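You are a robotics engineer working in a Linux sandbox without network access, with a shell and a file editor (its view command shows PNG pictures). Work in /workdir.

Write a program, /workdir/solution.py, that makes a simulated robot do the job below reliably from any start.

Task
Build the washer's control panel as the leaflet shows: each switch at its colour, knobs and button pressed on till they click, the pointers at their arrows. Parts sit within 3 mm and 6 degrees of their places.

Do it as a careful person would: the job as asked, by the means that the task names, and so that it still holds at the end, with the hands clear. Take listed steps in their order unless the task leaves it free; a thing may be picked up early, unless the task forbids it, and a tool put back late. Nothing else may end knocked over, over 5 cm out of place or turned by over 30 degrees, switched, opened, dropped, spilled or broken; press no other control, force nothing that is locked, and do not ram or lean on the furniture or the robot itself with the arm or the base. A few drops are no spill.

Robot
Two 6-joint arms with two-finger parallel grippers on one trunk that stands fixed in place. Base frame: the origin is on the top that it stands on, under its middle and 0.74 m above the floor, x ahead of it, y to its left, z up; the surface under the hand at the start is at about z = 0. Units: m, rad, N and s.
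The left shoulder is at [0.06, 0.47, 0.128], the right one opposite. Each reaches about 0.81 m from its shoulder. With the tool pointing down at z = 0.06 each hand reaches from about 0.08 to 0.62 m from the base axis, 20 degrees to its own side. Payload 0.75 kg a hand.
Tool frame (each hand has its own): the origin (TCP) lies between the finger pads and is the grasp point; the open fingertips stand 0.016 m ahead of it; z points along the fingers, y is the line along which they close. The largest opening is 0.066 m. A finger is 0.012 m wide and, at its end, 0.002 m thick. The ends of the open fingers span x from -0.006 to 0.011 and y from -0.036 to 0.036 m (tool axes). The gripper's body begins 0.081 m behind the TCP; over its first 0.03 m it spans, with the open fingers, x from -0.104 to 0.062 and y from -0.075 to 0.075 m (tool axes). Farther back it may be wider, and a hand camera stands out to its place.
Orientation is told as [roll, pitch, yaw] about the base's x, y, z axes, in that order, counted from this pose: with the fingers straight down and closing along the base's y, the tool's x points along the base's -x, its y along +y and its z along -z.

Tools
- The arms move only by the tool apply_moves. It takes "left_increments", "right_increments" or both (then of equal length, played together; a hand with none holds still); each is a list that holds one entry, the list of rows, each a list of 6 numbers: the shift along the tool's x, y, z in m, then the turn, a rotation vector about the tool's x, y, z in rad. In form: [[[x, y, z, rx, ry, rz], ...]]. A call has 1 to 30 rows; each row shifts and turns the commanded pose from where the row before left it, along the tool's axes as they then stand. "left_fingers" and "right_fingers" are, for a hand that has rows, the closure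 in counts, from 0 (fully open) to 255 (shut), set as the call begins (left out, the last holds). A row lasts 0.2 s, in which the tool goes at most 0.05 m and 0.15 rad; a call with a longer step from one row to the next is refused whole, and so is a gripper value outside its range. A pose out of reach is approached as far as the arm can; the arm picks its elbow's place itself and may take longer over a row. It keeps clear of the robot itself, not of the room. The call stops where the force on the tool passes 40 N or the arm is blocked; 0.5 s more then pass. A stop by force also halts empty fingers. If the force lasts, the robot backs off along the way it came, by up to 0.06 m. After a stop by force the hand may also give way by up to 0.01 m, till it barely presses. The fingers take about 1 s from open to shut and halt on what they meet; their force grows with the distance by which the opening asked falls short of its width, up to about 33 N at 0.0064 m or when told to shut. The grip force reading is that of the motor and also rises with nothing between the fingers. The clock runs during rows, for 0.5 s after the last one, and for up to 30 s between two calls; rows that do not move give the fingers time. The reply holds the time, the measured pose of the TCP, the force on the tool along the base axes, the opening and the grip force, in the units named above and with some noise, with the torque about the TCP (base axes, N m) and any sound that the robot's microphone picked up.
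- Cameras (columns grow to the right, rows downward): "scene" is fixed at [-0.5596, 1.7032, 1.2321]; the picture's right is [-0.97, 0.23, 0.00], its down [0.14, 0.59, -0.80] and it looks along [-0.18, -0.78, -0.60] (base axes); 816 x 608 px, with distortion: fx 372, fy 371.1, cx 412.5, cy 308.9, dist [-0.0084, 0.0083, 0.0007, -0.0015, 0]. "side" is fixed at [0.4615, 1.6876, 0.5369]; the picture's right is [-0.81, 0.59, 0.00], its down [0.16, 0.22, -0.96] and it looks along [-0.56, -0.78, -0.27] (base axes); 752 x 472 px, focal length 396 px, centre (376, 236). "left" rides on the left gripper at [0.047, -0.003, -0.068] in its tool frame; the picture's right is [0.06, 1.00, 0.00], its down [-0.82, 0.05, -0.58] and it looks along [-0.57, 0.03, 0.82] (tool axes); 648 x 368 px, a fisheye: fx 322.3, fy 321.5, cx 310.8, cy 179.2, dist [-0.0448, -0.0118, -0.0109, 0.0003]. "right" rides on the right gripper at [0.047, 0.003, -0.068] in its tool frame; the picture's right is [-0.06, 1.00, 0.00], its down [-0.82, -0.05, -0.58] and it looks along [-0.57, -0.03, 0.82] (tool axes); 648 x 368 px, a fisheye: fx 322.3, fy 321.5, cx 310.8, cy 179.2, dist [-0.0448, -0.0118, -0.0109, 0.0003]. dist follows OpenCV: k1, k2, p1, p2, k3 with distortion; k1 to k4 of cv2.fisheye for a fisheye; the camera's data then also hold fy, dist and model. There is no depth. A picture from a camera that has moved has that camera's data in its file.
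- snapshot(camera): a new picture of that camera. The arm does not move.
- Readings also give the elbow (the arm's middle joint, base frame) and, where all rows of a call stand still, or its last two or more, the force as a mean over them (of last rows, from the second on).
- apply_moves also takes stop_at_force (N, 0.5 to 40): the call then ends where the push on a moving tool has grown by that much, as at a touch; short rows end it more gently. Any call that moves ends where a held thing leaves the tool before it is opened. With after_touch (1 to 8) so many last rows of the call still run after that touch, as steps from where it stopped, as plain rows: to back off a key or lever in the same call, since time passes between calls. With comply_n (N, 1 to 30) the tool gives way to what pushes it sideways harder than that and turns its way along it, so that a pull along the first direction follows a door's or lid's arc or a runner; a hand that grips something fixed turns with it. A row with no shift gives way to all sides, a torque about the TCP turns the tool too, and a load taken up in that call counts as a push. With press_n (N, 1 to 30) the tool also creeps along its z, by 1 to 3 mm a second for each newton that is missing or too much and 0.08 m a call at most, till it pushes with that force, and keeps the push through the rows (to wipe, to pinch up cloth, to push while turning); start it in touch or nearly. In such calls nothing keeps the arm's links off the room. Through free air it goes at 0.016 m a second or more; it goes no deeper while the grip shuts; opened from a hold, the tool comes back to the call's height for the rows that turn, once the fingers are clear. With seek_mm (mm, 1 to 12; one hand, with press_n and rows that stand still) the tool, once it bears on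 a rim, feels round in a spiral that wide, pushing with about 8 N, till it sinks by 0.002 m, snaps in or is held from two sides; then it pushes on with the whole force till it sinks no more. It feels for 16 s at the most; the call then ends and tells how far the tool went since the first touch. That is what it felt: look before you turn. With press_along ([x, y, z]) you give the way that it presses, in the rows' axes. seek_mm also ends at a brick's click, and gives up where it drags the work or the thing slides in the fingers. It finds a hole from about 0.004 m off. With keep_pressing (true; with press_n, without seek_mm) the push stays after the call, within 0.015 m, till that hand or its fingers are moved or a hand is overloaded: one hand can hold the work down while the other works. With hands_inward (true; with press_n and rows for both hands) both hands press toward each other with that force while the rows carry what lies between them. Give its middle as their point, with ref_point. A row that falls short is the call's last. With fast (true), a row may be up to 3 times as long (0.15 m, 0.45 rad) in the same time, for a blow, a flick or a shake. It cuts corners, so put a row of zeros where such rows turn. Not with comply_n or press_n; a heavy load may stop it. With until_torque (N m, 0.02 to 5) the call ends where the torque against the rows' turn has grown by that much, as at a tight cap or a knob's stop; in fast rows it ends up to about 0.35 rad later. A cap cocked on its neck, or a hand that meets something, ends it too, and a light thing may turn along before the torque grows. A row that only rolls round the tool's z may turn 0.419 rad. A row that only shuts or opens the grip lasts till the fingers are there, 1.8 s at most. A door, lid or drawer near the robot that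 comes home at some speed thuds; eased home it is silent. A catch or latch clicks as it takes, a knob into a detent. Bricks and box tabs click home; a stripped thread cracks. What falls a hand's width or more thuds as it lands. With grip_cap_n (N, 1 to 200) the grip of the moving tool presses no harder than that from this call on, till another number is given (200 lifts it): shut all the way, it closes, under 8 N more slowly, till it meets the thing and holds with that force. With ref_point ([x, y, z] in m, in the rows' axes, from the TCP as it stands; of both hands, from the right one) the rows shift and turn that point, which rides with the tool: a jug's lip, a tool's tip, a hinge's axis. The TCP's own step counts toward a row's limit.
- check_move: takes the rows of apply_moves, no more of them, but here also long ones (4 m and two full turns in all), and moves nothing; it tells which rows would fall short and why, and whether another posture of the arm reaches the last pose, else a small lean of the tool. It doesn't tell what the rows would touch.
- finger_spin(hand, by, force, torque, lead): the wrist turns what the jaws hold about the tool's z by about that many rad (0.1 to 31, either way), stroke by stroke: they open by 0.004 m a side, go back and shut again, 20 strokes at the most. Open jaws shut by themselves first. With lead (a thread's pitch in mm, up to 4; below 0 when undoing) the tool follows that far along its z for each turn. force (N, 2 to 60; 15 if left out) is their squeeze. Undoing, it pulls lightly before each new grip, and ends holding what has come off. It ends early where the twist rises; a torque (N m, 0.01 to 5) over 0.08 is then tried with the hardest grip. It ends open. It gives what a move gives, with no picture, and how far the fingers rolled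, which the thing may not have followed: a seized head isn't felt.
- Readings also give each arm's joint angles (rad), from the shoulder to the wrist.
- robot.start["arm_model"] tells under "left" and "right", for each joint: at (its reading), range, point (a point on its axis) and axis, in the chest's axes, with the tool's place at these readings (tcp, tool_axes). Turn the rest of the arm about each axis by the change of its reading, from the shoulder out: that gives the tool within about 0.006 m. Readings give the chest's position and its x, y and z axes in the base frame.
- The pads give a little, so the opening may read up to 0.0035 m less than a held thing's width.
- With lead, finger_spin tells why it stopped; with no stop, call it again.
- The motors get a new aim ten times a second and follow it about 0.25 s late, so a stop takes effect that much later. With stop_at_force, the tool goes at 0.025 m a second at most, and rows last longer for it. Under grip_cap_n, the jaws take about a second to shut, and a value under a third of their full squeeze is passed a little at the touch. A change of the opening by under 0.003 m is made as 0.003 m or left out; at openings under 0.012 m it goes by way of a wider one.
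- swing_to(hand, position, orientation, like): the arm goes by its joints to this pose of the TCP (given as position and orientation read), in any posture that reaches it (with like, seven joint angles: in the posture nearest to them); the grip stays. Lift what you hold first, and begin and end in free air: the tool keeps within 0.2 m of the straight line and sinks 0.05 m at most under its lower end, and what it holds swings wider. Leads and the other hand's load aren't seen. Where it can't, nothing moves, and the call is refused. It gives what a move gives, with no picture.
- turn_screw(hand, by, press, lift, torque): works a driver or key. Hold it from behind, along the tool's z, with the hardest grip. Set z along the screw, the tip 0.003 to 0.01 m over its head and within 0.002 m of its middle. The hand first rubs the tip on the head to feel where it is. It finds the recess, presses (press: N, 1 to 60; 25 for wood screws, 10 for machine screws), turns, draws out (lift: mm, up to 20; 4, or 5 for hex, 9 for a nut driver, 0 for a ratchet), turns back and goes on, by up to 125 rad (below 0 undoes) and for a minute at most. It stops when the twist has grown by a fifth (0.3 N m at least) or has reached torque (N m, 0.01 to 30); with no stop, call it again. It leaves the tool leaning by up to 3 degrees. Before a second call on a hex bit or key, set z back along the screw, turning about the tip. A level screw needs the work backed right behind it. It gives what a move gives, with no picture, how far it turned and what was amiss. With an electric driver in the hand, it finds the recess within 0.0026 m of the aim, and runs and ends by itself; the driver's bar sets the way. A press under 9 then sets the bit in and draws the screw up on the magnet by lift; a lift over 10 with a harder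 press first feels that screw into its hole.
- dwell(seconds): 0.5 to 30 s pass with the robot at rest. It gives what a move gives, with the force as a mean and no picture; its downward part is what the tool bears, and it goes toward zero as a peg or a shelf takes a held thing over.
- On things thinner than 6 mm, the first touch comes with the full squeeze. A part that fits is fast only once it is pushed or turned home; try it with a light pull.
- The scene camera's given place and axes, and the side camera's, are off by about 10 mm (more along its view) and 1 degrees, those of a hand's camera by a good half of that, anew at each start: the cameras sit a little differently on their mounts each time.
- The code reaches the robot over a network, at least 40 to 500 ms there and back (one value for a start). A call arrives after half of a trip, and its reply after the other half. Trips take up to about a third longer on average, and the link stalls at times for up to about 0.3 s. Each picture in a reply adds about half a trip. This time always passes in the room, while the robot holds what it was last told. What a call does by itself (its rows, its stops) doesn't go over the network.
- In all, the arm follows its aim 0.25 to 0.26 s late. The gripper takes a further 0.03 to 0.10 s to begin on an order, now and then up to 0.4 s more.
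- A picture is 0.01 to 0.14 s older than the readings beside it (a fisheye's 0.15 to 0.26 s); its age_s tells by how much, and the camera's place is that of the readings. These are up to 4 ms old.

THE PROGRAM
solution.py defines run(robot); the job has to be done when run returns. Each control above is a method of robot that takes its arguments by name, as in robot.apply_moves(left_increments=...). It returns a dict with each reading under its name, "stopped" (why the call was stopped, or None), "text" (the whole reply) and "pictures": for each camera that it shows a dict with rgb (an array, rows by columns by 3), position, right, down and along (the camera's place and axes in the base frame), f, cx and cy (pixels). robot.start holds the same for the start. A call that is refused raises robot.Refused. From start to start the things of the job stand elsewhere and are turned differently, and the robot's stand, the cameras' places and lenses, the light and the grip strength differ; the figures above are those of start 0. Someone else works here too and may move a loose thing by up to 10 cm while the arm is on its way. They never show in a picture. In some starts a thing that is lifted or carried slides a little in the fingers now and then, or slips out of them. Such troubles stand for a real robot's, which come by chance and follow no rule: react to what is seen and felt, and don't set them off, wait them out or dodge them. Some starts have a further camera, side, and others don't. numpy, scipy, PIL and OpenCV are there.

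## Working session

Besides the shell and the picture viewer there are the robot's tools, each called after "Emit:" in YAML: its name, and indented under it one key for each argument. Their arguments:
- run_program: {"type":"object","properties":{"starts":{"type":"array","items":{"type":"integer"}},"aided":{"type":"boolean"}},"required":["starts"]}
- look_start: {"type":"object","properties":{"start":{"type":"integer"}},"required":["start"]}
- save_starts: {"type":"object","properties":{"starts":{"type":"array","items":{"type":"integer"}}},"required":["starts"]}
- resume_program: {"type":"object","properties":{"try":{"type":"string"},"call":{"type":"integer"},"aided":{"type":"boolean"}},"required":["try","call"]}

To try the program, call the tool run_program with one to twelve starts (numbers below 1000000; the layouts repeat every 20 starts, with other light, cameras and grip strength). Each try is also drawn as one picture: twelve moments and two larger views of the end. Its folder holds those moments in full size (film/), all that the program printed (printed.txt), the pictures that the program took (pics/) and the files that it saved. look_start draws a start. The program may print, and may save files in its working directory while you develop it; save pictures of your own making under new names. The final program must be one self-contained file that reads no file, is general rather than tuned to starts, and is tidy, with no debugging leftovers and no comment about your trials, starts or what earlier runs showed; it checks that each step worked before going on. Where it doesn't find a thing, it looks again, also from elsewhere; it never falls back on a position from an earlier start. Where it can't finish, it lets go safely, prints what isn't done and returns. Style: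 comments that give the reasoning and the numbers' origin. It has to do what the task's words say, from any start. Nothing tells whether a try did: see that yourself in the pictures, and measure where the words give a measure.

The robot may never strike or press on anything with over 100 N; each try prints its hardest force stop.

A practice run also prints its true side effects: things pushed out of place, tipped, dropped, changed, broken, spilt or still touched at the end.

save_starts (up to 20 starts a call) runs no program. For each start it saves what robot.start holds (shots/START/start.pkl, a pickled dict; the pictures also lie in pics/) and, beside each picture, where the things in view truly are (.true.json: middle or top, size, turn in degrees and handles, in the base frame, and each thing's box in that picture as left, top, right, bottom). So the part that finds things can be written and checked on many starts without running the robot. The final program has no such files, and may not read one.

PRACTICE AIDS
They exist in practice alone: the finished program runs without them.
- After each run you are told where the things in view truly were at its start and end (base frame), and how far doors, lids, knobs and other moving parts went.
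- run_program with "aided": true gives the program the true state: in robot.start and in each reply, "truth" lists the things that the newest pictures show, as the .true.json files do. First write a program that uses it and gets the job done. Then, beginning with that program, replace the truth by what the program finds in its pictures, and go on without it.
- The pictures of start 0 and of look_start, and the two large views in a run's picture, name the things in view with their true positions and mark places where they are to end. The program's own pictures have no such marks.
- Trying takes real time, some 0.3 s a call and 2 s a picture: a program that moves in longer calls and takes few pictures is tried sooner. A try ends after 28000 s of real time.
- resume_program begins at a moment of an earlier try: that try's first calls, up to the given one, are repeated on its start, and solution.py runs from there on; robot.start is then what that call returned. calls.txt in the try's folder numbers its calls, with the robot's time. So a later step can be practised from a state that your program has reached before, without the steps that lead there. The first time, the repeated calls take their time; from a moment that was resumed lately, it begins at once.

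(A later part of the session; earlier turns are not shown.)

```bash
cd /workdir && ls && wc -l src/*.py && cat build.py && cat src/10_geometry.py src/20_shapes.py src/25_parts.py
```

```text
a1.py
a2.py
a3.py
a4.py
a5.py
a6.py
a7.py
a8.py
build.py
c1.pkl
c2.py
cal.py
dev.py
exp
fa1.py
fake.py
geo.py
lay.py
ld.py
lib.py
mont.py
old
pics
plot.py
runs
rv.py
shots
sim.py
solution.py
src
start0
t1.py
t2.py
t3.py
v
   83 src/10_geometry.py
  137 src/20_shapes.py
  119 src/25_parts.py
  159 src/40_edges.py
  100 src/45_views.py
  168 src/47_things.py
  203 src/50_arm.py
  163 src/60_hand.py
  112 src/70_plan.py
  546 src/80_job.py
 1790 total
"""build.py [final]: joins the sources into solution.py"""
import glob,sys
s=''.join(open(f).read().rstrip('\n')+'\n\n\n' for f in sorted(glob.glob('/workdir/src/*.py'))).rstrip('\n')+'\n'
if 'final' in sys.argv: s=''.join(l for l in s.splitlines(True) if not l.rstrip().endswith('# dev'))
else: s+=open('/workdir/exp/log.py').read()
open('/workdir/solution.py','w').write(s)
from copy import copy
from itertools import accumulate, permutations, product

import cv2
import numpy as np
from scipy.optimize import least_squares
from scipy.spatial import ConvexHull
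from scipy.spatial.transform import Rotation

MM = 1e-3
DEG = np.pi / 180
X, Y, Z = np.eye(3)


# ---------------------------------------------------------------------------
# Frames: 4 x 4 matrices. a_b maps coordinates in frame b to frame a.
# ---------------------------------------------------------------------------

def rot(vector):
    return Rotation.from_rotvec(vector).as_matrix()


def rotvec(matrix):
    return Rotation.from_matrix(matrix[:3, :3]).as_rotvec()


def frame(position=(0, 0, 0), axes=np.eye(3)):
    result = np.eye(4)
    result[:3, :3] = axes
    result[:3, 3] = position
    return result


def upright(position, yaw=0.0):
    return frame(position, rot(Z * yaw))


def raised(pose, height):
    return frame(Z * height) @ pose


def inverse(pose):
    return frame(-pose[:3, :3].T @ pose[:3, 3], pose[:3, :3].T)


def carry(pose, points):
    return np.asarray(points, float) @ pose[:3, :3].T + pose[:3, 3]


def nudged(pose, twist):
    """The pose shifted and turned along its own axes."""
    return pose @ frame(twist[:3], rot(twist[3:]))


def twist_between(pose, other):
    """The twist for which nudged(pose, twist) is other."""
    step = inverse(pose) @ other
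    return np.r_[step[:3, 3], rotvec(step)]


def yaw_of(pose):
    return np.arctan2(pose[1, 0] - pose[0, 1], pose[0, 0] + pose[1, 1])


def levelled(pose, height=0.0):
    return upright([*pose[:2, 3], height], yaw_of(pose))


def wrap(angle, period=2 * np.pi):
    return (angle + period / 2) % period - period / 2


def unit(vectors):
    vectors = np.asarray(vectors, float)
    return vectors / (np.linalg.norm(vectors, axis=-1, keepdims=True) + 1e-12)


def weights(shift_mm, turn_deg):
    """Information matrix of a pose that is known to so many mm and degrees along its axes."""
    sigma = np.r_[np.broadcast_to(shift_mm, 3) * MM, np.broadcast_to(turn_deg, 3) * DEG]
    return np.diag(sigma ** -2.0)


# ---------------------------------------------------------------------------
# Shapes: what a part's edges look like from a given side
# ---------------------------------------------------------------------------

# A cue is a mix of the white-balanced red, green and blue that is greater inside a
# part than around it. The colours' mixes are near zero on wood, so shadows hardly show.
CUES = {
    "any": (0, 0, 0),
    "red": (0.9, -1.1, 0),
    "green": (-1.2, 1.2, 0),
    "blue": (-0.4, -0.4, 0.9),
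    "yellow": (0.35, 0.35, -0.95),
    "teal": (-1.0, 0.5, 0.5),
    "grey": (-1.3, -0.3, 2.0),
    "beige": (-4.0, 6.8, -2.8),
    "black": (-0.33, -0.34, -0.33),
    "white": (0.33, 0.34, 0.33),
}
CUE_INDEX = {name: index for index, name in enumerate(CUES)}
CUE_MIX = np.array(list(CUES.values()), np.float32)


class Shape:
    """Edge points with the two faces that meet there, and convex solids that hide things.

    Lengths are given in mm and kept in m. An edge counts where it is an outline (one of its
    faces is seen) and, if it is sharp, also where both are.
    """

    def __init__(self, spacing=1.5):
        self.spacing = spacing
        self.rows = []
        self.solids = []

    def point(self, place, face, other, cue, sharp):
        self.rows.append([*place, *unit(face), *unit(other), CUE_INDEX[cue], sharp])

    def edge(self, start, end, face, other, cue, sharp=True, count=None):
        start, end = np.array(start, float), np.array(end, float)
        length = np.linalg.norm(end - start)
        # Corners are blurred round, so the points keep 0.8 mm away from them.
        spare = min(0.8 / length, 0.4)
        count = count or max(2, round(length / self.spacing))
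        for share in np.linspace(spare, 1 - spare, count):
            self.point(start + share * (end - start), face, other, cue, sharp)

    def trace(self, corners, z, cue, count=None):
        """A line of edges on a level face, with the colour on its left."""
        for start, end in zip(corners, corners[1:]):
            out = 0.01 * unit([end[1] - start[1], start[0] - end[0], 0])
            self.edge([*start, z], [*end, z], Z + out, -Z + out, cue, count=count)

    def mark(self, corners, z, cue, count=None):
        """A flat patch of colour; its corners run anticlockwise."""
        self.trace(corners + corners[:1], z, cue, count)

    def spot(self, middle, radius, z, cue, count=16):
        """A round mark or hole in a top face."""
        for angle in np.arange(count) * 2 * np.pi / count:
            out = rot(Z * angle) @ X
            self.point([*middle, z] + radius * out, Z + 0.01 * out, -Z + 0.01 * out, cue, True)

    def solid(self, corners):
        planes = np.unique(ConvexHull(np.array(corners) * MM).equations.round(7), axis=0)
        self.solids.append(planes)

    def block(self, low, high):
        self.solid([[x, y, z] for x in (low[0], high[0]) for y in (low[1], high[1])
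                    for z in (low[2], high[2])])

    def box(self, low, high, cue, foot=True, count=None):
        self.block(low, high)
        bounds = np.array([low, high], float)
        for along in range(3):
            first, second = (along + 1) % 3, (along + 2) % 3
            for i in (0, 1):
                for j in (0, 1):
                    ends = bounds.copy()
                    ends[:, first], ends[:, second] = bounds[i, first], bounds[j, second]
                    if foot or ends[:, 2].max() > low[2]:
                        self.edge(*ends, np.eye(3)[first] * (2 * i - 1),
                                  np.eye(3)[second] * (2 * j - 1), cue, count=count)

    def rim(self, middle, radius, z, face, cue, count, sharp=True):
        for angle in np.arange(count) * 2 * np.pi / count:
            out = rot(Z * angle) @ X
            self.point([*middle, z] + radius * out, out, face, cue, sharp)

    def barrel(self, middle, radii, heights, cue, count):
        """The side of an upright cylinder or cone, as 36 flats of which only the outline counts."""
        slope = (radii[0] - radii[1]) / (heights[1] - heights[0])
        corners = []
        for angle in np.arange(36) * 10 * DEG:
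            out = rot(Z * angle) @ X
            ends = [[*middle, z] + r * out for r, z in zip(radii, heights)]
            faces = [rot(Z * (angle + side * 5 * DEG)) @ [1, 0, slope] for side in (-1, 1)]
            if count:
                self.edge(*ends, *faces, cue, sharp=False, count=count)
            corners += ends
        self.solid(np.reshape(corners, (36, 2, 3))[::3].reshape(-1, 3))

    def bearing(self, load):
        """This shape with others standing on it (each with its offset in m), which hide some of it."""
        result = copy(self)
        result.solids = self.solids + [np.c_[planes[:, :3], planes[:, 3] - planes[:, :3] @ offset]
                                       for other, offset in load for planes in other.solids]
        return result

    def done(self):
        rows = np.array(self.rows).reshape(-1, 11)
        self.points, self.face, self.other = rows[:, :3] * MM, rows[:, 3:6], rows[:, 6:9]
        self.cue, self.sharp = rows[:, 9].astype(int), rows[:, 10] > 0
        self.tangent = unit(np.cross(self.face, self.other))
        self.outward = unit(self.face + self.other)
        return self


def clearance(shape, pose, points):
    """How far the nearest of some points is from a shape's solids; below zero if it is inside."""
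    points = carry(inverse(pose), points)
    return min((points @ planes[:, :3].T + planes[:, 3]).max(axis=1).min() for planes in shape.solids)


def hidden(eye, points, solids, grow):
    """Which points a convex solid, grown by so much, hides from the eye (all in one frame)."""
    result = np.zeros(len(points), bool)
    rays = points - eye
    for planes in solids:
        start = planes[:, :3] @ eye + planes[:, 3] - grow
        rate = rays @ planes[:, :3].T
        crossing = -start / np.where(np.abs(rate) < 1e-12, 1e-12, rate)
        enters = np.where(rate < 0, crossing, 0).max(axis=1)
        leaves = np.where(rate >= 0, crossing, 1).min(axis=1)
        result |= enters < np.minimum(leaves, 1)
    return result


# ---------------------------------------------------------------------------
# The parts, in mm, as measured from close views. Each frame lies under the middle of the part,
# z up and y toward the panel's back: the side of the terminals, the lip and the arrows.
# ---------------------------------------------------------------------------

SLOTS = {"blue": -100, "red": -48, "black": 8, "yellow": 63, "green": 108}
PLATE_TOP, POCKET_TOP, WALL_TOP, PIN_X = 7, 15, 34, 132
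SWITCH_TOP, SHAFT_TOP = 23.2, 43
FASCIA_TOP, LIP_Y, LIP_TOP = 3, 39, 20.4
# Radius, height and bevel of what goes on the shafts.
CAPS = {"small knob": (14.5, 20, 2), "large knob": (18.5, 20, 2), "button": (11, 16, 1.6)}


def switch_half_width(colour):
    return 9.8 if colour == "green" else 13.85


def chassis_shape():
    shape = Shape()
    for colour, x in SLOTS.items():
        half = switch_half_width(colour) + 0.4
        shape.mark([(x - half, -39.9), (x + half, -39.9), (x + half, -22), (x - half, -22)],
                   PLATE_TOP, colour, count=12)
        # The pocket's walls shine along their tops; the back wall has a gap for the terminals.
        half += 3.4
        shape.trace([(x - 8, 15.7), (x - half, 15.7), (x - half, -15.7), (x + half, -15.7),
                     (x + half, 15.7), (x + 8, 15.7)], POCKET_TOP, "white")
        shape.block((x - half, -15.7, PLATE_TOP), (x + half, 15.7, POCKET_TOP))
    for side in (-1, 1):
        shape.edge((-136, side * 45.8, PLATE_TOP), (136, side * 45.8, PLATE_TOP), Z, side * Y, "grey", count=80)
        near, far = sorted([side * 127.3, side * 137.7])
        shape.box((near, -39.7, PLATE_TOP), (far, 39.7, WALL_TOP), "grey", foot=False, count=16)
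        shape.barrel((side * PIN_X, 0), (3, 3), (WALL_TOP + 1, 40), "any", 4)
    return shape.done()


def switch_shape(colour):
    shape = Shape()
    half = switch_half_width(colour)
    shape.box((-half, -11.9, 0), (half, 11.9, SWITCH_TOP), colour, count=14)
    shape.barrel((0, 0), (4.45, 4.45), (SWITCH_TOP, 29.4), "any", 2)
    shape.rim((0, 0), 4.45, SWITCH_TOP, -Z, "any", 14, sharp=False)
    shape.barrel((0, 0), (2.95, 2.95), (30, SHAFT_TOP - 2), "any", 8)
    shape.rim((0, 0), 2.2, SHAFT_TOP - 0.3, Z, "any", 12, sharp=False)
    shape.trace([(6.2, 13), (6.2, 22.3), (-6.2, 22.3), (-6.2, 13)], 3.3, "yellow")
    return shape.done()


def fascia_shape():
    shape = Shape(spacing=3)
    for colour, x in SLOTS.items():
        shape.spot((x, 0), 5.6, FASCIA_TOP, "any", 12)
        if colour != "green":
            shape.mark([(x, 20.55), (x + 3.05, 27.85), (x - 3.05, 27.85)], FASCIA_TOP, "teal", count=3)
    end, front, back, lip = 139.8, -42.2, 41.8, 36.2
    for side in (-1, 1):
        x = side * end
        shape.spot((side * PIN_X, 0), 3.75, FASCIA_TOP, "any", 8)
        shape.edge((x, front, FASCIA_TOP), (x, lip, FASCIA_TOP), Z, side * X, "grey", sharp=False)
        shape.edge((x, front, 0), (x, back, 0), -Z, side * X, "grey", sharp=False)
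        shape.edge((x, lip, FASCIA_TOP), (x, lip, LIP_TOP), -Y, side * X, "grey", sharp=False)
        shape.edge((x, back, 0), (x, back, LIP_TOP), Y, side * X, "grey", sharp=False)
    for y, z, face, other in [(front, FASCIA_TOP, Z, -Y), (front, 0, -Z, -Y), (lip, LIP_TOP, Z, -Y),
                              (back, LIP_TOP, Z, Y), (back, 0, -Z, Y)]:
        shape.edge((-end, y, z), (end, y, z), face, other, "grey", sharp=z == LIP_TOP)
    shape.block((-end, front, 0), (end, back, FASCIA_TOP))
    shape.block((-end, lip, 0), (end, back, LIP_TOP))
    return shape.done()


def cap_shape(kind, cue):
    shape = Shape()
    radius, height, bevel = CAPS[kind]
    shape.barrel((0, 0), (radius, radius), (0, height - bevel), cue, 10)
    shape.barrel((0, 0), (radius, radius - bevel), (height - bevel, height), cue, 0)
    for angle in np.arange(60) * 6 * DEG:
        out = rot(Z * angle) @ X
        shape.point(radius * out, out, -Z, cue, False)
        shape.point(radius * out + (height - bevel) * Z, out, out + Z, cue, True)
        shape.point((radius - bevel) * out + height * Z, out + Z, Z, cue, True)
    if kind != "button":
        shape.mark([(-1.55, 1), (1.55, 1), (1.55, radius - 1), (-1.55, radius - 1)], height + 0.3, "teal")
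    return shape.done()


def fingers_shape(width):
    """The fingers in the tool frame: the edges that the hand's camera sees of them, and their bulk."""
    shape = Shape()
    for side in (-1, 1):
        def place(x, y, z):
            return np.array([x - 0.7, side * (width / MM / 2 + y), z])

        for start, end, out, count in [((-1, -0.26, 16), (9, -0.26, 16), Z, 10),
                                       ((-0.93, 0, 16), (-18.3, 4.63, -34), -side * Y, 30),
                                       ((9.26, 2.25, 16), (16.4, 16.85, -19), X + side * Y + Z, 25)]:
            start, end = place(*start), place(*end)
            along, toward = unit(end - start), np.array([47, 0, -68]) - start
            toward = unit(toward - along * (toward @ along))
            aside = np.cross(along, toward)
            aside *= 0.01 * np.sign(aside @ out)
            shape.edge(start, end, toward + aside, -toward + aside, "black", count=count)
        shape.solid([place(*corner) for corner in [
            (-1, -0.3, 16), (9.3, -0.3, 16), (9.3, 2.3, 16), (-1, 2.3, 16), (-30, 7.5, -68), (18, 5, -40),
            (20, 24, -36), (10, 45, -75), (-30, 45, -75)]])
        shape.solid([place(x, y, z) for y in (4, 26)
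                     for x, z in [(10, -36), (21, -39), (25, -44), (25, -52), (20, -60), (10, -75)]])
    return shape.done()


def hand_shape(width):
    """All of the hand that could bump into something, in the tool frame."""
    shape = fingers_shape(width)
    shape.block((-104, -75, -111), (62, 75, -81))
    shape.block((-125, -75, -160), (75, 75, -111))
    # The camera's housing, taken as 40 mm across.
    shape.block((30, -24, -90), (66, 24, -56))
    return shape
```

```bash
cd /workdir && cat src/40_edges.py src/45_views.py
```

```text
# ---------------------------------------------------------------------------
# Fitting a shape to the edges in a picture
# ---------------------------------------------------------------------------

class Lens:
    """OpenCV's fisheye model."""

    def __init__(self, picture):
        self.focal = np.array([picture["f"], picture["fy"]])
        self.centre = np.array([picture["cx"], picture["cy"]])
        self.k = np.array(picture["dist"])

    def stretch(self, angle):
        square = angle * angle
        return 1 + square * (self.k[0] + square * (self.k[1] + square * (self.k[2] + square * self.k[3])))

    def pixels(self, points):
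        aside = np.hypot(points[..., 0], points[..., 1]) + 1e-12
        # The model folds back beyond 1.3 rad, which lies outside the picture.
        angle = np.minimum(np.arctan2(aside, points[..., 2]), 1.3)
        return points[..., :2] * (angle * self.stretch(angle) / aside)[..., None] * self.focal + self.centre

    def rays(self, pixels):
        flat = (np.asarray(pixels, float) - self.centre) / self.focal
        radius = np.linalg.norm(flat, axis=-1) + 1e-12
        angle = radius
        for _ in range(12):
            angle = np.minimum(radius / self.stretch(angle), 1.3)
        return np.concatenate([flat * (np.sin(angle) / radius)[..., None], np.cos(angle)[..., None]], -1)


class Image:
    """A hand camera's picture, with the things that are known to stand in its way."""

    def __init__(self, picture, balance=1.0):
        self.lens = Lens(picture)
        self.rgb = (picture["rgb"] * balance).astype(np.float32)
        self.smooth = cv2.GaussianBlur(self.rgb, (0, 0), 0.7)
        self.screens = []

    def inside(self, pixels, margin=3):
        height, width = self.rgb.shape[:2]
        # The lens's image circle has a radius of about 322 px.
        return ((np.linalg.norm(pixels - self.lens.centre, axis=-1) < 305 - margin)
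                & (pixels[..., 0] > margin) & (pixels[..., 0] < width - 1 - margin)
                & (pixels[..., 1] > margin) & (pixels[..., 1] < height - 1 - margin))

    def clear(self, points, screens=()):
        """Which points (camera frame) lie in the picture and behind no screen (pose, shape, margin)."""
        seen = self.inside(self.lens.pixels(points))
        for pose, shape, margin in [*self.screens, *screens]:
            back = inverse(pose)
            seen[seen] = ~hidden(back[:3, 3], carry(back, points[seen]), shape.solids, margin)
        return seen

    def sample(self, pixels):
        grid = pixels.reshape(-1, 1, 2).astype(np.float32)
        # remap takes at most 32767 rows at a time.
        parts = [cv2.remap(self.smooth, grid[i:i + 30000], None, cv2.INTER_LINEAR,
                           borderMode=cv2.BORDER_REPLICATE) for i in range(0, len(grid), 30000)]
        return np.concatenate(parts or [np.zeros(0)]).reshape(*pixels.shape[:-1], 3)


class Outline:
    """The edge points of a shape that the camera sees at a pose, and the picture across them."""

    def __init__(self, image, shape, pose, screens=()):
        self.image = image
        eye = inverse(pose)[:3, 3]
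        toward = unit(eye - shape.points)
        facing = np.stack([(toward * shape.face).sum(1), (toward * shape.other).sum(1)])
        both = facing.min(0) > 0
        # A face that is seen almost edge-on puts two edges too close to tell apart.
        index = np.flatnonzero((facing.max(0) > 0) & (~both | shape.sharp & (facing.min(0) > 0.12)))
        index = index[image.clear(carry(pose, shape.points[index]), screens)]
        index = index[~hidden(eye, shape.points[index], shape.solids, -0.3 * MM)]
        self.index = index
        self.points = shape.points[index]
        self.cue = np.where(both[index], 0, shape.cue[index])
        self.pixels = self.project(pose, self.points)
        along = self.project(pose, self.points + 0.1 * MM * shape.tangent[index]) - self.pixels
        # Far or foreshortened points crowd together and tell less each.
        self.share = np.minimum(np.linalg.norm(along, axis=1) * 10 * shape.spacing / 3, 1)
        self.along = unit(along)
        normal = self.along[:, ::-1] * [1, -1]
        out = self.project(pose, self.points + 0.1 * MM * shape.outward[index]) - self.pixels
        self.normal = normal * np.where((normal * out).sum(1) < 0, -1, 1)[:, None]

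    def project(self, pose, points):
        return self.image.lens.pixels(carry(pose, points))

    def contrast(self, offsets):
        """The step across each edge at these offsets (px), as a share of the local brightness."""
        middle = self.pixels[:, None] + offsets[None, :, None] * self.normal[:, None]
        sides = [sum(self.image.sample(middle + side * self.normal[:, None] + slide * self.along[:, None])
                     for slide in (-1.2, 0, 1.2)) / 3 for side in (-1, 1)]
        step = sides[0] - sides[1]
        cued = np.einsum("nkc,nc->nk", step, CUE_MIX[self.cue])
        step = np.where(self.cue[:, None] == 0, np.linalg.norm(step, axis=2) / 1.7, cued)
        light = (sides[0] + sides[1]).mean(axis=(1, 2)) / 2
        return step / (light[:, None] + 25)

    def search(self, reach):
        """Each point's offset to its likeliest edge within reach (px), and how far to trust it."""
        offsets = np.arange(-reach - 0.5, reach + 0.6, 0.5)
        step = self.contrast(offsets)
        inner = step[:, 1:-1]
        peak = (inner >= step[:, :-2]) & (inner > step[:, 2:]) & (inner > 0.025)
        worth = np.where(peak, np.sqrt(np.abs(inner)) / (1 + (offsets[1:-1] / reach) ** 2), 0)
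        best = worth.argmax(axis=1) + 1
        rows = np.arange(len(best))
        before, top, after = step[rows, best - 1], step[rows, best], step[rows, best + 1]
        between = np.clip((before - after) / (2 * (before - 2 * top + after) - 1e-9), -1, 1)
        trust = np.where(peak.any(axis=1), np.minimum(top / 0.1, 1), 0)
        return offsets[best] + 0.5 * between, trust * self.share

    def jacobian(self, pose):
        """How far each point moves along its normal as the pose is nudged."""
        moved = [self.project(nudged(pose, 1e-5 * axis), self.points) for axis in np.eye(6)]
        return np.stack([((pixels - self.pixels) * self.normal).sum(1) for pixels in moved], 1) / 1e-5


class Fit:
    """A shape's pose in the camera frame, drawn to the picture's edges and held by a prior.

    match is the share of the expected edges that was found, size how much edge that is, and
    information what the picture alone tells about the pose.
    """

    def __init__(self, image, shape, pose, prior, prior_weights, reaches=(8, 5, 3, 2, 2), screens=()):
        self.pose, self.match, self.size = pose, 0.0, 0.0
        self.information = np.zeros((6, 6))
        for reach in reaches:
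            outline = Outline(image, shape, self.pose, screens)
            if len(outline.points) < 8:
                self.match = self.size = 0.0
                return
            offset, trust = outline.search(reach)
            jacobian = outline.jacobian(self.pose)
            away = twist_between(self.pose, prior)
            twist = np.zeros(6)
            # Neighbouring points share their errors, so each counts as 1 px off or more.
            noise = max(1.0, reach / 2.5)
            for scale in np.array([0.8, 0.5, 0.35, 0.3, 0.3]) * reach:
                left = offset - jacobian @ twist
                weight = trust / (1 + (left / scale) ** 2) ** 2 / noise ** 2
                self.information = jacobian.T * weight @ jacobian
                twist = np.linalg.solve(self.information + prior_weights,
                                        jacobian.T @ (weight * offset) + prior_weights @ away)
            self.pose = nudged(self.pose, twist)
            self.size = (trust * np.exp(-(offset - jacobian @ twist) ** 2 / 2)).sum()
            self.match = self.size / outline.share.sum()

    @property
    def worth(self):
        """The match, marked down where little of the shape is in view."""
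        return self.match * self.size / (self.size + 10)


# ---------------------------------------------------------------------------
# Pictures of the bench
# ---------------------------------------------------------------------------

CELL = 2.5 * MM


class View(Image):
    """A picture together with the camera's true pose."""

    def __init__(self, picture, hand):
        super().__init__(picture, hand.balance)
        self.hand, self.joints = hand, hand.joints
        self.screens = [(hand.cam_tool, fingers_shape(hand.width), 1 * MM)]
        self.place()

    def place(self):
        """Works out where the camera was, by the hand's present calibration."""
        self.base_cam = self.hand.pose_at(self.joints) @ inverse(self.hand.cam_tool)
        self.cam_base = inverse(self.base_cam)

    def colours(self, points):
        return self.sample(self.lens.pixels(carry(self.cam_base, points)))

    def shows(self, points):
        """Which points lie in plain view: near, not at a grazing angle and not behind the fingers."""
        rays = points - self.base_cam[:3, 3]
        distance = np.linalg.norm(rays, axis=-1)
        seen = (distance < 0.5) & (-rays[..., 2] > 0.35 * distance)
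        seen[seen] = self.clear(carry(self.cam_base, points[seen]))
        return seen

    def fit(self, shape, pose, firmness, reach_mm, others=(), start=None):
        """Fits a shape near a pose in the base frame, which holds it so firmly. The result's place is in that frame."""
        reach = reach_mm * MM * self.lens.focal[0] / np.linalg.norm(pose[:3, 3] - self.base_cam[:3, 3])
        reaches = [each for each in (18, 12, 8, 5) if each < 1.25 * reach] + [3, 2, 2]
        screens = [(self.cam_base @ part.pose, part.shape, 1 * MM) for part in others]
        fit = Fit(self, shape, self.cam_base @ (pose if start is None else start), self.cam_base @ pose,
                  firmness, reaches, screens)
        fit.view, fit.place = self, self.base_cam @ fit.pose
        return fit


class TopView:
    """What some views show of a level plane, as seen from straight above, within an area.

    The area is given by its low and high corner, and holds the middles of the things sought; the
    border takes in the rest of them.
    """

    def __init__(self, views, height, area, border):
        self.area = area
        low, high = area[0] - border, area[1] + border
        self.points = np.stack(np.meshgrid(*map(np.arange, low, high, [CELL] * 2), [height], indexing="ij"), -1)[:, :, 0]
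        total, count = np.zeros(self.points.shape, np.float32), np.zeros(self.points.shape[:2], np.float32)
        for view in views:
            seen = view.shows(self.points)
            total[seen] += view.colours(self.points[seen])
            count += seen
        self.seen = np.minimum(count, 1)
        self.rgb = total / np.maximum(count, 1)[..., None]

    def patches(self, cue, half_mm, yaws=(0,), count=4, most=0.6, band_mm=1000):
        """The likeliest poses of a rectangle that has more of a cue inside than around it.

        Contrast counts up to most, so that a small vivid thing can't outdo a large pale one, and
        only within a band along the outline.
        """
        if not self.seen.any():
            return []
        signal = self.rgb @ CUE_MIX[CUE_INDEX[cue]] / (self.rgb.mean(axis=2) + 25)
        signal = np.clip(signal - np.median(signal[self.seen > 0]), -most, most) * self.seen
        span = int((np.hypot(*half_mm) + 15) * MM / CELL)
        around = np.mgrid[-span:span + 1, -span:span + 1].transpose(1, 2, 0) * CELL / MM

        def mean(mask):
            mask = np.float32(mask / mask.sum())
            sums = [cv2.filter2D(each, -1, mask, borderType=cv2.BORDER_CONSTANT) for each in (signal, self.seen)]
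            return sums[0] / (sums[1] + 0.2)

        scores = []
        for yaw in yaws:
            outside = (np.abs(around @ rot(Z * yaw)[:2, :2]) - half_mm).max(axis=2)
            scores.append(mean((outside < 0) & (outside > -band_mm)) - mean((outside > 2) & (outside < 14)))
        best = np.max(scores, axis=0) * within(self.area, self.points)
        apart = int(min(half_mm) * MM / CELL) * 2 + 1
        peaks = np.argwhere((best == cv2.dilate(best, np.ones((apart, apart)))) & (best > 0.08 * most))
        peaks = sorted(map(tuple, peaks), key=lambda cell: -best[cell])[:count]
        return [upright(self.points[cell] * [1, 1, 0], yaws[np.argmax([score[cell] for score in scores])])
                for cell in peaks]


def within(area, points):
    return np.all((points[..., :2] >= area[0]) & (points[..., :2] <= area[1]), axis=-1)


def area_around(pose, radius):
    return pose[:2, 3] + np.array([[-radius], [radius]])
```

```bash
cd /workdir && cat src/47_things.py src/50_arm.py
```

```text
# ---------------------------------------------------------------------------
# The things of the job: how each is found in a picture, held and seated
# ---------------------------------------------------------------------------

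# Where things can lie: between the mast and the leaflet, and short of the wall on the right.
BENCH = np.array([[0.06, -0.56], [0.54, 0.6]])
# Right fits find half of the expected edges or more, wrong ones about a third.
GOOD_MATCH = 0.5
DOWN = np.diag([-1.0, 1, -1])
# The middle of that part of the pads which does the holding, in the tool frame.
PAD = np.array([0.003, 0, 0.010])
TIPS = np.array([0.0035, 0, 0.016])
# Leaning the hand gains up to 0.09 m of reach; any more and its body comes down on the shafts.
TILTS = np.array([0, 9, -9, 17, -17, 25, -25]) * DEG


def grasp_at(point_mm, turn, tilt):
    """The tool's pose on a part: the pads at a point, closing along a turned y, the hand leaning about that line."""
    return frame(np.array(point_mm) * MM, rot(Z * turn) @ rot(Y * tilt) @ DOWN) @ frame(-PAD)


class Part:
    """A thing of the job: its shape and, once seen, its pose in the base frame.

    seat is its place in the chassis's frame, rim the height above that from which it is guided
    (or stopped), width what lies between the fingers and half its footprint's half sizes.
    """

    # How far (degrees) it may turn about its upright in the fingers.
    roll = 0.6

    def __init__(self, name, shape, seat_mm, rim_mm, width_mm, half_mm):
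        self.name, self.shape, self.on_panel = name, shape, shape
        self.seat, self.half = frame(np.array(seat_mm) * MM), np.array(half_mm) * MM
        self.rim, self.width = rim_mm * MM, width_mm * MM
        self.pose = self.home = self.grip = None
        self.fitted = False
        self.failed_grasps = []

    def covers(self, pose, margin):
        return np.all(np.abs((inverse(self.pose) @ pose)[:2, 3]) < self.half + margin)

    def spot(self, view, area, others):
        """The fits of this part wherever in an area the view hints at it and no other part is."""
        return [self.fit_loose(view, guess, others) for guess in self.guesses(view, area)
                if not any(other.covers(guess, 3 * MM) for other in others)]

    def fit_loose(self, view, guess, others):
        return view.fit(self.shape, guess, weights([6, 6, 2], [1, 1, 20]), 5, others)

    def fit_held(self, view, tool, grasp, grip):
        """Finds the part in the fingers, which took it by a grasp and had it last at a grip (its pose in the tool frame).

        The pads centre it and square it up, but it may slide along them and pivot between them.
        """
        axes = np.kron(np.eye(2), rot(Z * np.arctan2(-grasp[0, 1], grasp[1, 1])))
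        firmness = axes @ weights([4, 0.5, 2.5], [0.6, 4, self.roll]) @ axes.T
        starts = [grip] + [frame(shift * MM) @ inverse(grasp) for shift in (3 * X, -3 * X, 4 * Z, 8 * Z)]
        return best_of(view.fit(self.on_panel, tool @ inverse(grasp), firmness, 3, start=tool @ start) for start in starts)

    def fit_placed(self, view, seat, others):
        """Finds the part in or on top of its seat."""
        starts = [frame(shift * MM) @ seat for shift in (0 * Z, 4 * Z, 8 * Z, 2 * X, -2 * X, 2 * Y, -2 * Y)]
        return best_of(view.fit(self.on_panel, seat, weights([2, 2, 3], 3), 3, others, start) for start in starts)


def best_of(fits):
    return max(fits, key=lambda fit: fit.worth, default=None)


# A small part stands on the bench or on a tray's floor, which is 4 mm higher.
FLOOR = 2 * MM


class Switch(Part):
    def __init__(self, colour):
        super().__init__(f"{colour} switch", switch_shape(colour), (SLOTS[colour], 0, PLATE_TOP),
                         POCKET_TOP - PLATE_TOP, 23.8, (switch_half_width(colour), 12))
        self.colour = colour
        # The fingertips keep 3.5 mm above the pocket's rim.
        self.grasps = [grasp_at((0, 0, 17.5), turn, tilt) for turn in (0, np.pi) for tilt in TILTS]

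    def guesses(self, view, area):
        seeds = TopView([view], 0.015, area, 0.03).patches(self.colour, (13, 13), count=3)
        return [seed @ upright(Z * FLOOR, yaw) for seed in seeds for yaw in np.arange(12) * 30 * DEG]


class Cap(Part):
    """A knob or the button."""

    roll = 10

    def __init__(self, kind, colour):
        radius, height, _ = CAPS[kind]
        # Pressed home, it keeps 1 mm above the fascia.
        seat = WALL_TOP + FASCIA_TOP + 1
        super().__init__(kind, cap_shape(kind, "teal" if kind == "button" else "grey"), (SLOTS[colour], 0, seat), PLATE_TOP + SHAFT_TOP - seat,
                         2 * radius, (radius, radius))
        self.radius, self.height = radius * MM, height * MM
        # Against the grey fascia its colour tells nothing.
        self.on_panel = cap_shape(kind, "any")
        self.grasps = [grasp_at((0, 0, height - 5.5), turn, tilt) for turn in np.arange(24) * 15 * DEG for tilt in TILTS]

    def guesses(self, view, area):
        cue = "teal" if self.name == "button" else "grey"
        seeds = TopView([view], 0.014, area, 0.04).patches(cue, self.half / MM, count=10, most=0.4)
        return [self.pointing(view, raised(seed, FLOOR)) for seed in seeds]

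    def fit_loose(self, view, guess, others):
        first = super().fit_loose(view, guess, others)
        return view.fit(self.shape, self.pointing(view, first.place), weights(2, [1, 1, 5]), 1, others)

    def pointing(self, view, pose):
        """The pose, turned so that its y runs along the teal pointer. The button has none."""
        if self.name == "button":
            return pose
        angles = np.arange(90) * 4 * DEG
        lines = rot(np.outer(angles, Z)) @ Y
        points = lines[:, None] * np.linspace(0.3, 0.85, 8)[:, None] * self.radius + Z * (self.height - 0.7 * MM)
        teal = (view.colours(carry(pose, points)) @ CUES["teal"]).mean(axis=1)
        peak = np.maximum(teal - (teal.max() + np.median(teal)) / 2, 0)
        return pose @ upright([0, 0, 0], np.angle(peak @ np.exp(1j * angles)))


class Fascia(Part):
    def __init__(self):
        # Its holes pass the shafts with 2 mm to spare; the chassis's pins, 8 mm high, are the close fit.
        super().__init__("fascia", fascia_shape(), (0, 0, WALL_TOP), 8, 5.6, (140, 42))
        self.grasps = [grasp_at((0, LIP_Y, 13), turn, tilt) for turn in (0, np.pi) for tilt in TILTS]

    def guesses(self, view, area):
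        seeds = TopView([view], 0.015, area, 0.16).patches("grey", (140, 43), np.arange(24) * 7.5 * DEG, 3, 0.35)
        # It lies on two sticks, 14 mm up, or has slid off them with its lip down.
        return [seed @ upright([0, 0, 0.014], yaw) @ frame([x, 0, 0], rot(-X * tilt))
                for seed in seeds for yaw in (0, np.pi) for tilt in (0, 18 * DEG) for x in (-0.012, 0, 0.012)]

    def fit_loose(self, view, guess, others):
        return view.fit(self.shape, guess, weights([15, 8, 5], [8, 3, 6]), 12, others)


class Chassis(Part):
    def __init__(self):
        super().__init__("chassis", chassis_shape(), (0, 0, 0), 0, 10.4, (138, 46))
        self.fitted = True

    def guesses(self, view, area):
        """Any two of the coloured patches fix a pose. Their true spacing also corrects the camera's height."""
        top, eye = TopView([view], PLATE_TOP * MM, area + [[-0.1], [0.1]], 0.03), view.base_cam[:3, 3]
        found = [(SLOTS[colour] * MM, raised(seed, PLATE_TOP * MM)[:3, 3])
                 for colour in ("blue", "red", "yellow", "green") for seed in top.patches(colour, (11, 11), count=3)]
        poses = []
        for (x, first), (other_x, second) in permutations(found, 2):
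            scale = (other_x - x) / (np.linalg.norm(second - first) + 1e-9)
            if 0.75 < scale < 1.35:
                middle = upright(eye + scale * ((first + second) / 2 - eye), np.arctan2(*(second - first)[1::-1]))
                poses.append(middle @ frame([-(x + other_x) / 2, 31 * MM, -PLATE_TOP * MM]))
        return poses


def tray_rim(views, area):
    """Points along the rim of the tray that stands in an area: 310 by 250 mm and 14 mm high."""
    found = TopView(views, 0.012, area, 0.17).patches("beige", (154, 124), np.arange(-12, 13, 1.5) * DEG, 1, 0.15, 12)
    corners = np.array([(1, 1, 1), (-1, 1, 1), (-1, -1, 1), (1, -1, 1), (1, 1, 1)]) * [0.154, 0.124, 0.014]
    rim = np.concatenate([np.linspace(*ends, 60) for ends in zip(corners, corners[1:])])
    note("tray", [(pose[:2, 3] * 1e3, yaw_of(pose) / DEG) for pose in found])  # dev
    return carry(found[0], rim) if found else np.zeros((0, 3))


# ---------------------------------------------------------------------------
# Arms
# ---------------------------------------------------------------------------

# The readings list seven joints, of which the third is a dummy.
JOINTS = [0, 1, 3, 4, 5, 6]
# Each joint is a spring with friction: the command has to be ahead of it by so much (rad) to
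# move it backward or forward. Measured on slow moves in free air, 0.45 m out from the shoulder.
LEADS = np.array([[-1.7, -27.6, -11.2, -1.9, -4.8, -2.2], [1.7, 5.8, 2.6, 1.9, 1.6, 2.2]]) * 1e-3
# The shoulder's leads change with its load, by so much for each metre farther out.
LEAD_SLOPES = np.array([[0, -54, 0, 0, 0, 0], [0, -35, 0, 0, 0, 0]]) * 1e-3
WRIST = np.array([0, 0, -0.2])
OPENING = 0.066


class Trouble(Exception):
    """A step didn't work; the text says what went wrong."""


class Chain:
    """An arm's kinematics, from robot.start["arm_model"]."""

    def __init__(self, model, chest):
        self.at = np.array(model["at"])[JOINTS]
        self.limits = np.array(model["range"])[JOINTS]
        self.points = carry(chest, model["point"])[JOINTS]
        self.axes = unit(np.array(model["axis"])[JOINTS] @ chest[:3, :3].T)
        self.tool = chest @ frame(model["tcp"], rot(rotvec(np.transpose(model["tool_axes"]))))
        self.shoulder = self.points[1]

    def links(self, joints):
        """How each link has moved from where the model has it."""
        turns = rot(self.axes * (joints - self.at)[:, None])
        return list(accumulate((frame(point - turn @ point, turn) for point, turn in zip(self.points, turns)),
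                               np.matmul))

    def forward(self, joints):
        return self.links(joints)[-1] @ self.tool

    def refine(self, pose, joints):
        """The joint angles near the given ones that put the tool at a pose, or None."""
        for _ in range(30):
            links = np.array(self.links(joints))
            tool = links[-1] @ self.tool
            error = np.r_[pose[:3, 3] - tool[:3, 3], rotvec(pose[:3, :3] @ tool[:3, :3].T)]
            if np.abs(error).max() < 1e-6:
                return joints
            axes = np.einsum("nij,nj->ni", links[:, :3, :3], self.axes)
            points = np.einsum("nij,nj->ni", links[:, :3, :3], self.points) + links[:, :3, 3]
            jacobian = np.hstack([np.cross(axes, tool[:3, 3] - points), axes]).T
            step = np.linalg.solve(jacobian.T @ jacobian + 1e-6 * np.eye(6), jacobian.T @ error)
            joints = joints + step / max(1, np.abs(step).max() / 0.5)
        return None

    def solve(self, pose):
        """The joint angles for a pose with the elbow up and the wrist bent down, or None."""
        now, wanted = carry(self.tool, WRIST) - self.shoulder, carry(pose, WRIST) - self.shoulder
        swing = wrap(np.arctan2(wanted[1], wanted[0]) - np.arctan2(now[1], now[0]))
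        joints = self.at + [swing * self.axes[0, 2], 0, 0, 0, 0, 0]
        joints[5] += yaw_of(pose @ inverse(self.forward(joints))) * np.sign(self.axes[5, 2])
        joints = self.refine(pose, joints)
        return None if joints is None else wrap(joints)


class Arm:
    """One arm: where its hand truly is, and moves that allow for its soft joints with friction.

    The true joint angles differ from the read ones by constant offsets. All poses that go in
    and out are true ones; joints and aim (the command) are angles as the robot reads them.
    """

    def __init__(self, robot, side):
        self.robot, self.side = robot, side
        start = robot.start
        chest = frame(start["chest position"], rot(rotvec(np.transpose(start["chest axes"]))))
        self.chain = Chain(start["arm_model"][side], chest)
        self.offsets = np.zeros(6)
        self.learned = np.zeros((2, 6))
        self.closure = 0
        self.heard = ""
        self.take(start)
        # The robot starts out aiming straight down, about 5 mm above where the hand has sunk to.
        self.aim = self.chain.refine(frame(self.tool[:3, 3] + 5 * MM * Z, DOWN), self.joints)

    def take(self, reply):
        def reading(name):
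            return np.array(reply[f"{self.side}_{name}"])

        read = frame(reading("position"), Rotation.from_euler("xyz", reading("orientation")).as_matrix() @ DOWN)
        # The pose is given more finely than the joint angles.
        coarse = reading("joint angles")[JOINTS]
        fine = self.chain.refine(read, coarse)
        self.joints = coarse if fine is None or np.abs(fine - coarse).max() > 0.01 else fine
        self.width = float(reading("gripper_width"))
        self.force = reading("mean force" if f"{self.side}_mean force" in reply else "wrist_force")
        self.heard += str(reply.get("heard") or "")

    @property
    def tool(self):
        return self.pose_at(self.joints)

    def pose_at(self, joints):
        return self.chain.forward(joints + self.offsets)

    def joints_for(self, pose):
        joints = self.chain.solve(pose)
        if joints is None:
            raise Trouble(f"a place is out of the {self.side} arm's reach")
        return wrap(joints - self.offsets)

    def stretch(self, poses):
        """How far the wrist is from the shoulder."""
        return np.linalg.norm(poses[..., :3, :3] @ WRIST + poses[..., :3, 3] - self.chain.shoulder, axis=-1)

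    def leads(self, joints):
        out = np.hypot(*(carry(self.chain.forward(joints), WRIST) - self.chain.shoulder)[:2])
        return LEADS + LEAD_SLOPES * (out - 0.45) + self.learned

    def send(self, aims, rest=2):
        """Moves the command through these joint angles. Tells whether the robot ran it to its end."""
        poses = [self.chain.forward(self.aim)]
        for aim in aims:
            step = twist_between(poses[-1], self.chain.forward(aim))
            # A row may go 0.05 m and turn 0.15 rad.
            count = int(max(np.linalg.norm(step[:3]) / 0.045, np.linalg.norm(step[3:]) / 0.14)) + 1
            poses += [self.chain.forward(between) for between in np.linspace(self.aim, aim, count + 1)[1:]]
            self.aim = aim
        rows = [twist_between(*pair).tolist() for pair in zip(poses, poses[1:])] + [[0.0] * 6] * rest
        for first in range(0, len(rows), 30):
            reply = self.robot.apply_moves(**{f"{self.side}_increments": [rows[first:first + 30]],
                                              f"{self.side}_fingers": self.closure})
            self.take(reply)
            if reply["stopped"]:
                note("STOPPED", self.side, reply["stopped"])  # dev
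                # After a stop the robot aims at where the hand is.
                self.aim = self.joints
                return False
        return True

    def line(self, goal, step):
        """Joint angles along a straight line to a goal, so far apart at most."""
        first, last = self.chain.forward(self.joints), self.chain.forward(goal)
        count = int(max(np.linalg.norm(last[:3, 3] - first[:3, 3]) / step,
                        np.abs(goal - self.joints)[3:].max() / 0.125)) + 1
        for share in np.arange(1, count) / count:
            # The hand turns as the joints would turn it, which keeps the wrist within its range.
            between = self.joints + share * (goal - self.joints)
            pose = frame(first[:3, 3] + share * (last[:3, 3] - first[:3, 3]), self.chain.forward(between)[:3, :3])
            joints = self.chain.refine(pose, between)
            yield between if joints is None else joints
        yield goal

    def move(self, pose, step=0.035, free=True):
        """Goes straight to a pose, by so much a row. In free air, the miss teaches it the leads."""
        goal = self.joints_for(pose)
        aims, before = [], self.joints
        lead, way = np.clip(self.aim - self.joints, *self.leads(self.joints)), np.zeros(6)
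        for joints in self.line(goal, step):
            # A joint that hardly has to move keeps its lead, and so stays put.
            moves = np.abs(joints - before) > 1.5e-4
            way = np.where(moves, np.sign(joints - before), way)
            back, forth = self.leads(joints)
            lead = np.where(way > 0, forth, np.where(way < 0, back, lead))
            if not aims:
                # All joints are wound up first, so that they set off together.
                aims.append(before + lead)
            aims.append(joints + lead)
            before = joints
        done = self.send(aims)
        if done and free:
            # Most of a miss comes from the load, and so holds for the other way in part, too.
            shares = np.where(np.array([way < 0, way > 0]), 0.6, 0.3) * (way != 0)
            self.learned += shares * np.clip(goal - self.joints, -6e-3, 6e-3)
            self.learned = np.clip(self.learned, -0.015, 0.015)
        note_move(self, pose, step, free)  # dev
        return done

    def ease(self, pose, point, free=True):
        """A small, slow move that puts a point which rides with the tool exactly where the pose has it.

        The big joints go by jerks of a millimetre. So they only see to the height, and the wrist
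        makes up for the rest by leaning the hand about that point, by up to a degree.
        """
        wrist = carry(pose, WRIST)
        aside = (carry(self.tool, WRIST) - wrist) * [1, 1, 0]
        aside *= min(1, 3.5 * MM / (np.linalg.norm(aside) + 1e-9))
        lean = rot(np.cross(Z, aside) / (wrist - point)[2])
        return self.move(frame(point - lean @ point, lean) @ pose, 4 * MM, free)

    def bear(self, depth):
        """Lowers the command by so much, whether the hand follows or not."""
        return self.send([self.chain.refine(raised(self.chain.forward(self.aim), -depth), self.aim)])

    def relax(self):
        """Takes the strain out of the joints where they stand."""
        return self.send([self.joints + self.leads(self.joints).mean(axis=0)])

    def open_to(self, width):
        """Sets the opening; the fingers take about a second for their whole way."""
        before, self.closure = self.closure, int(np.clip(round(255 * (1 - width / OPENING)), 0, 255))
        self.send([], rest=3 + abs(self.closure - before) // 50)
```

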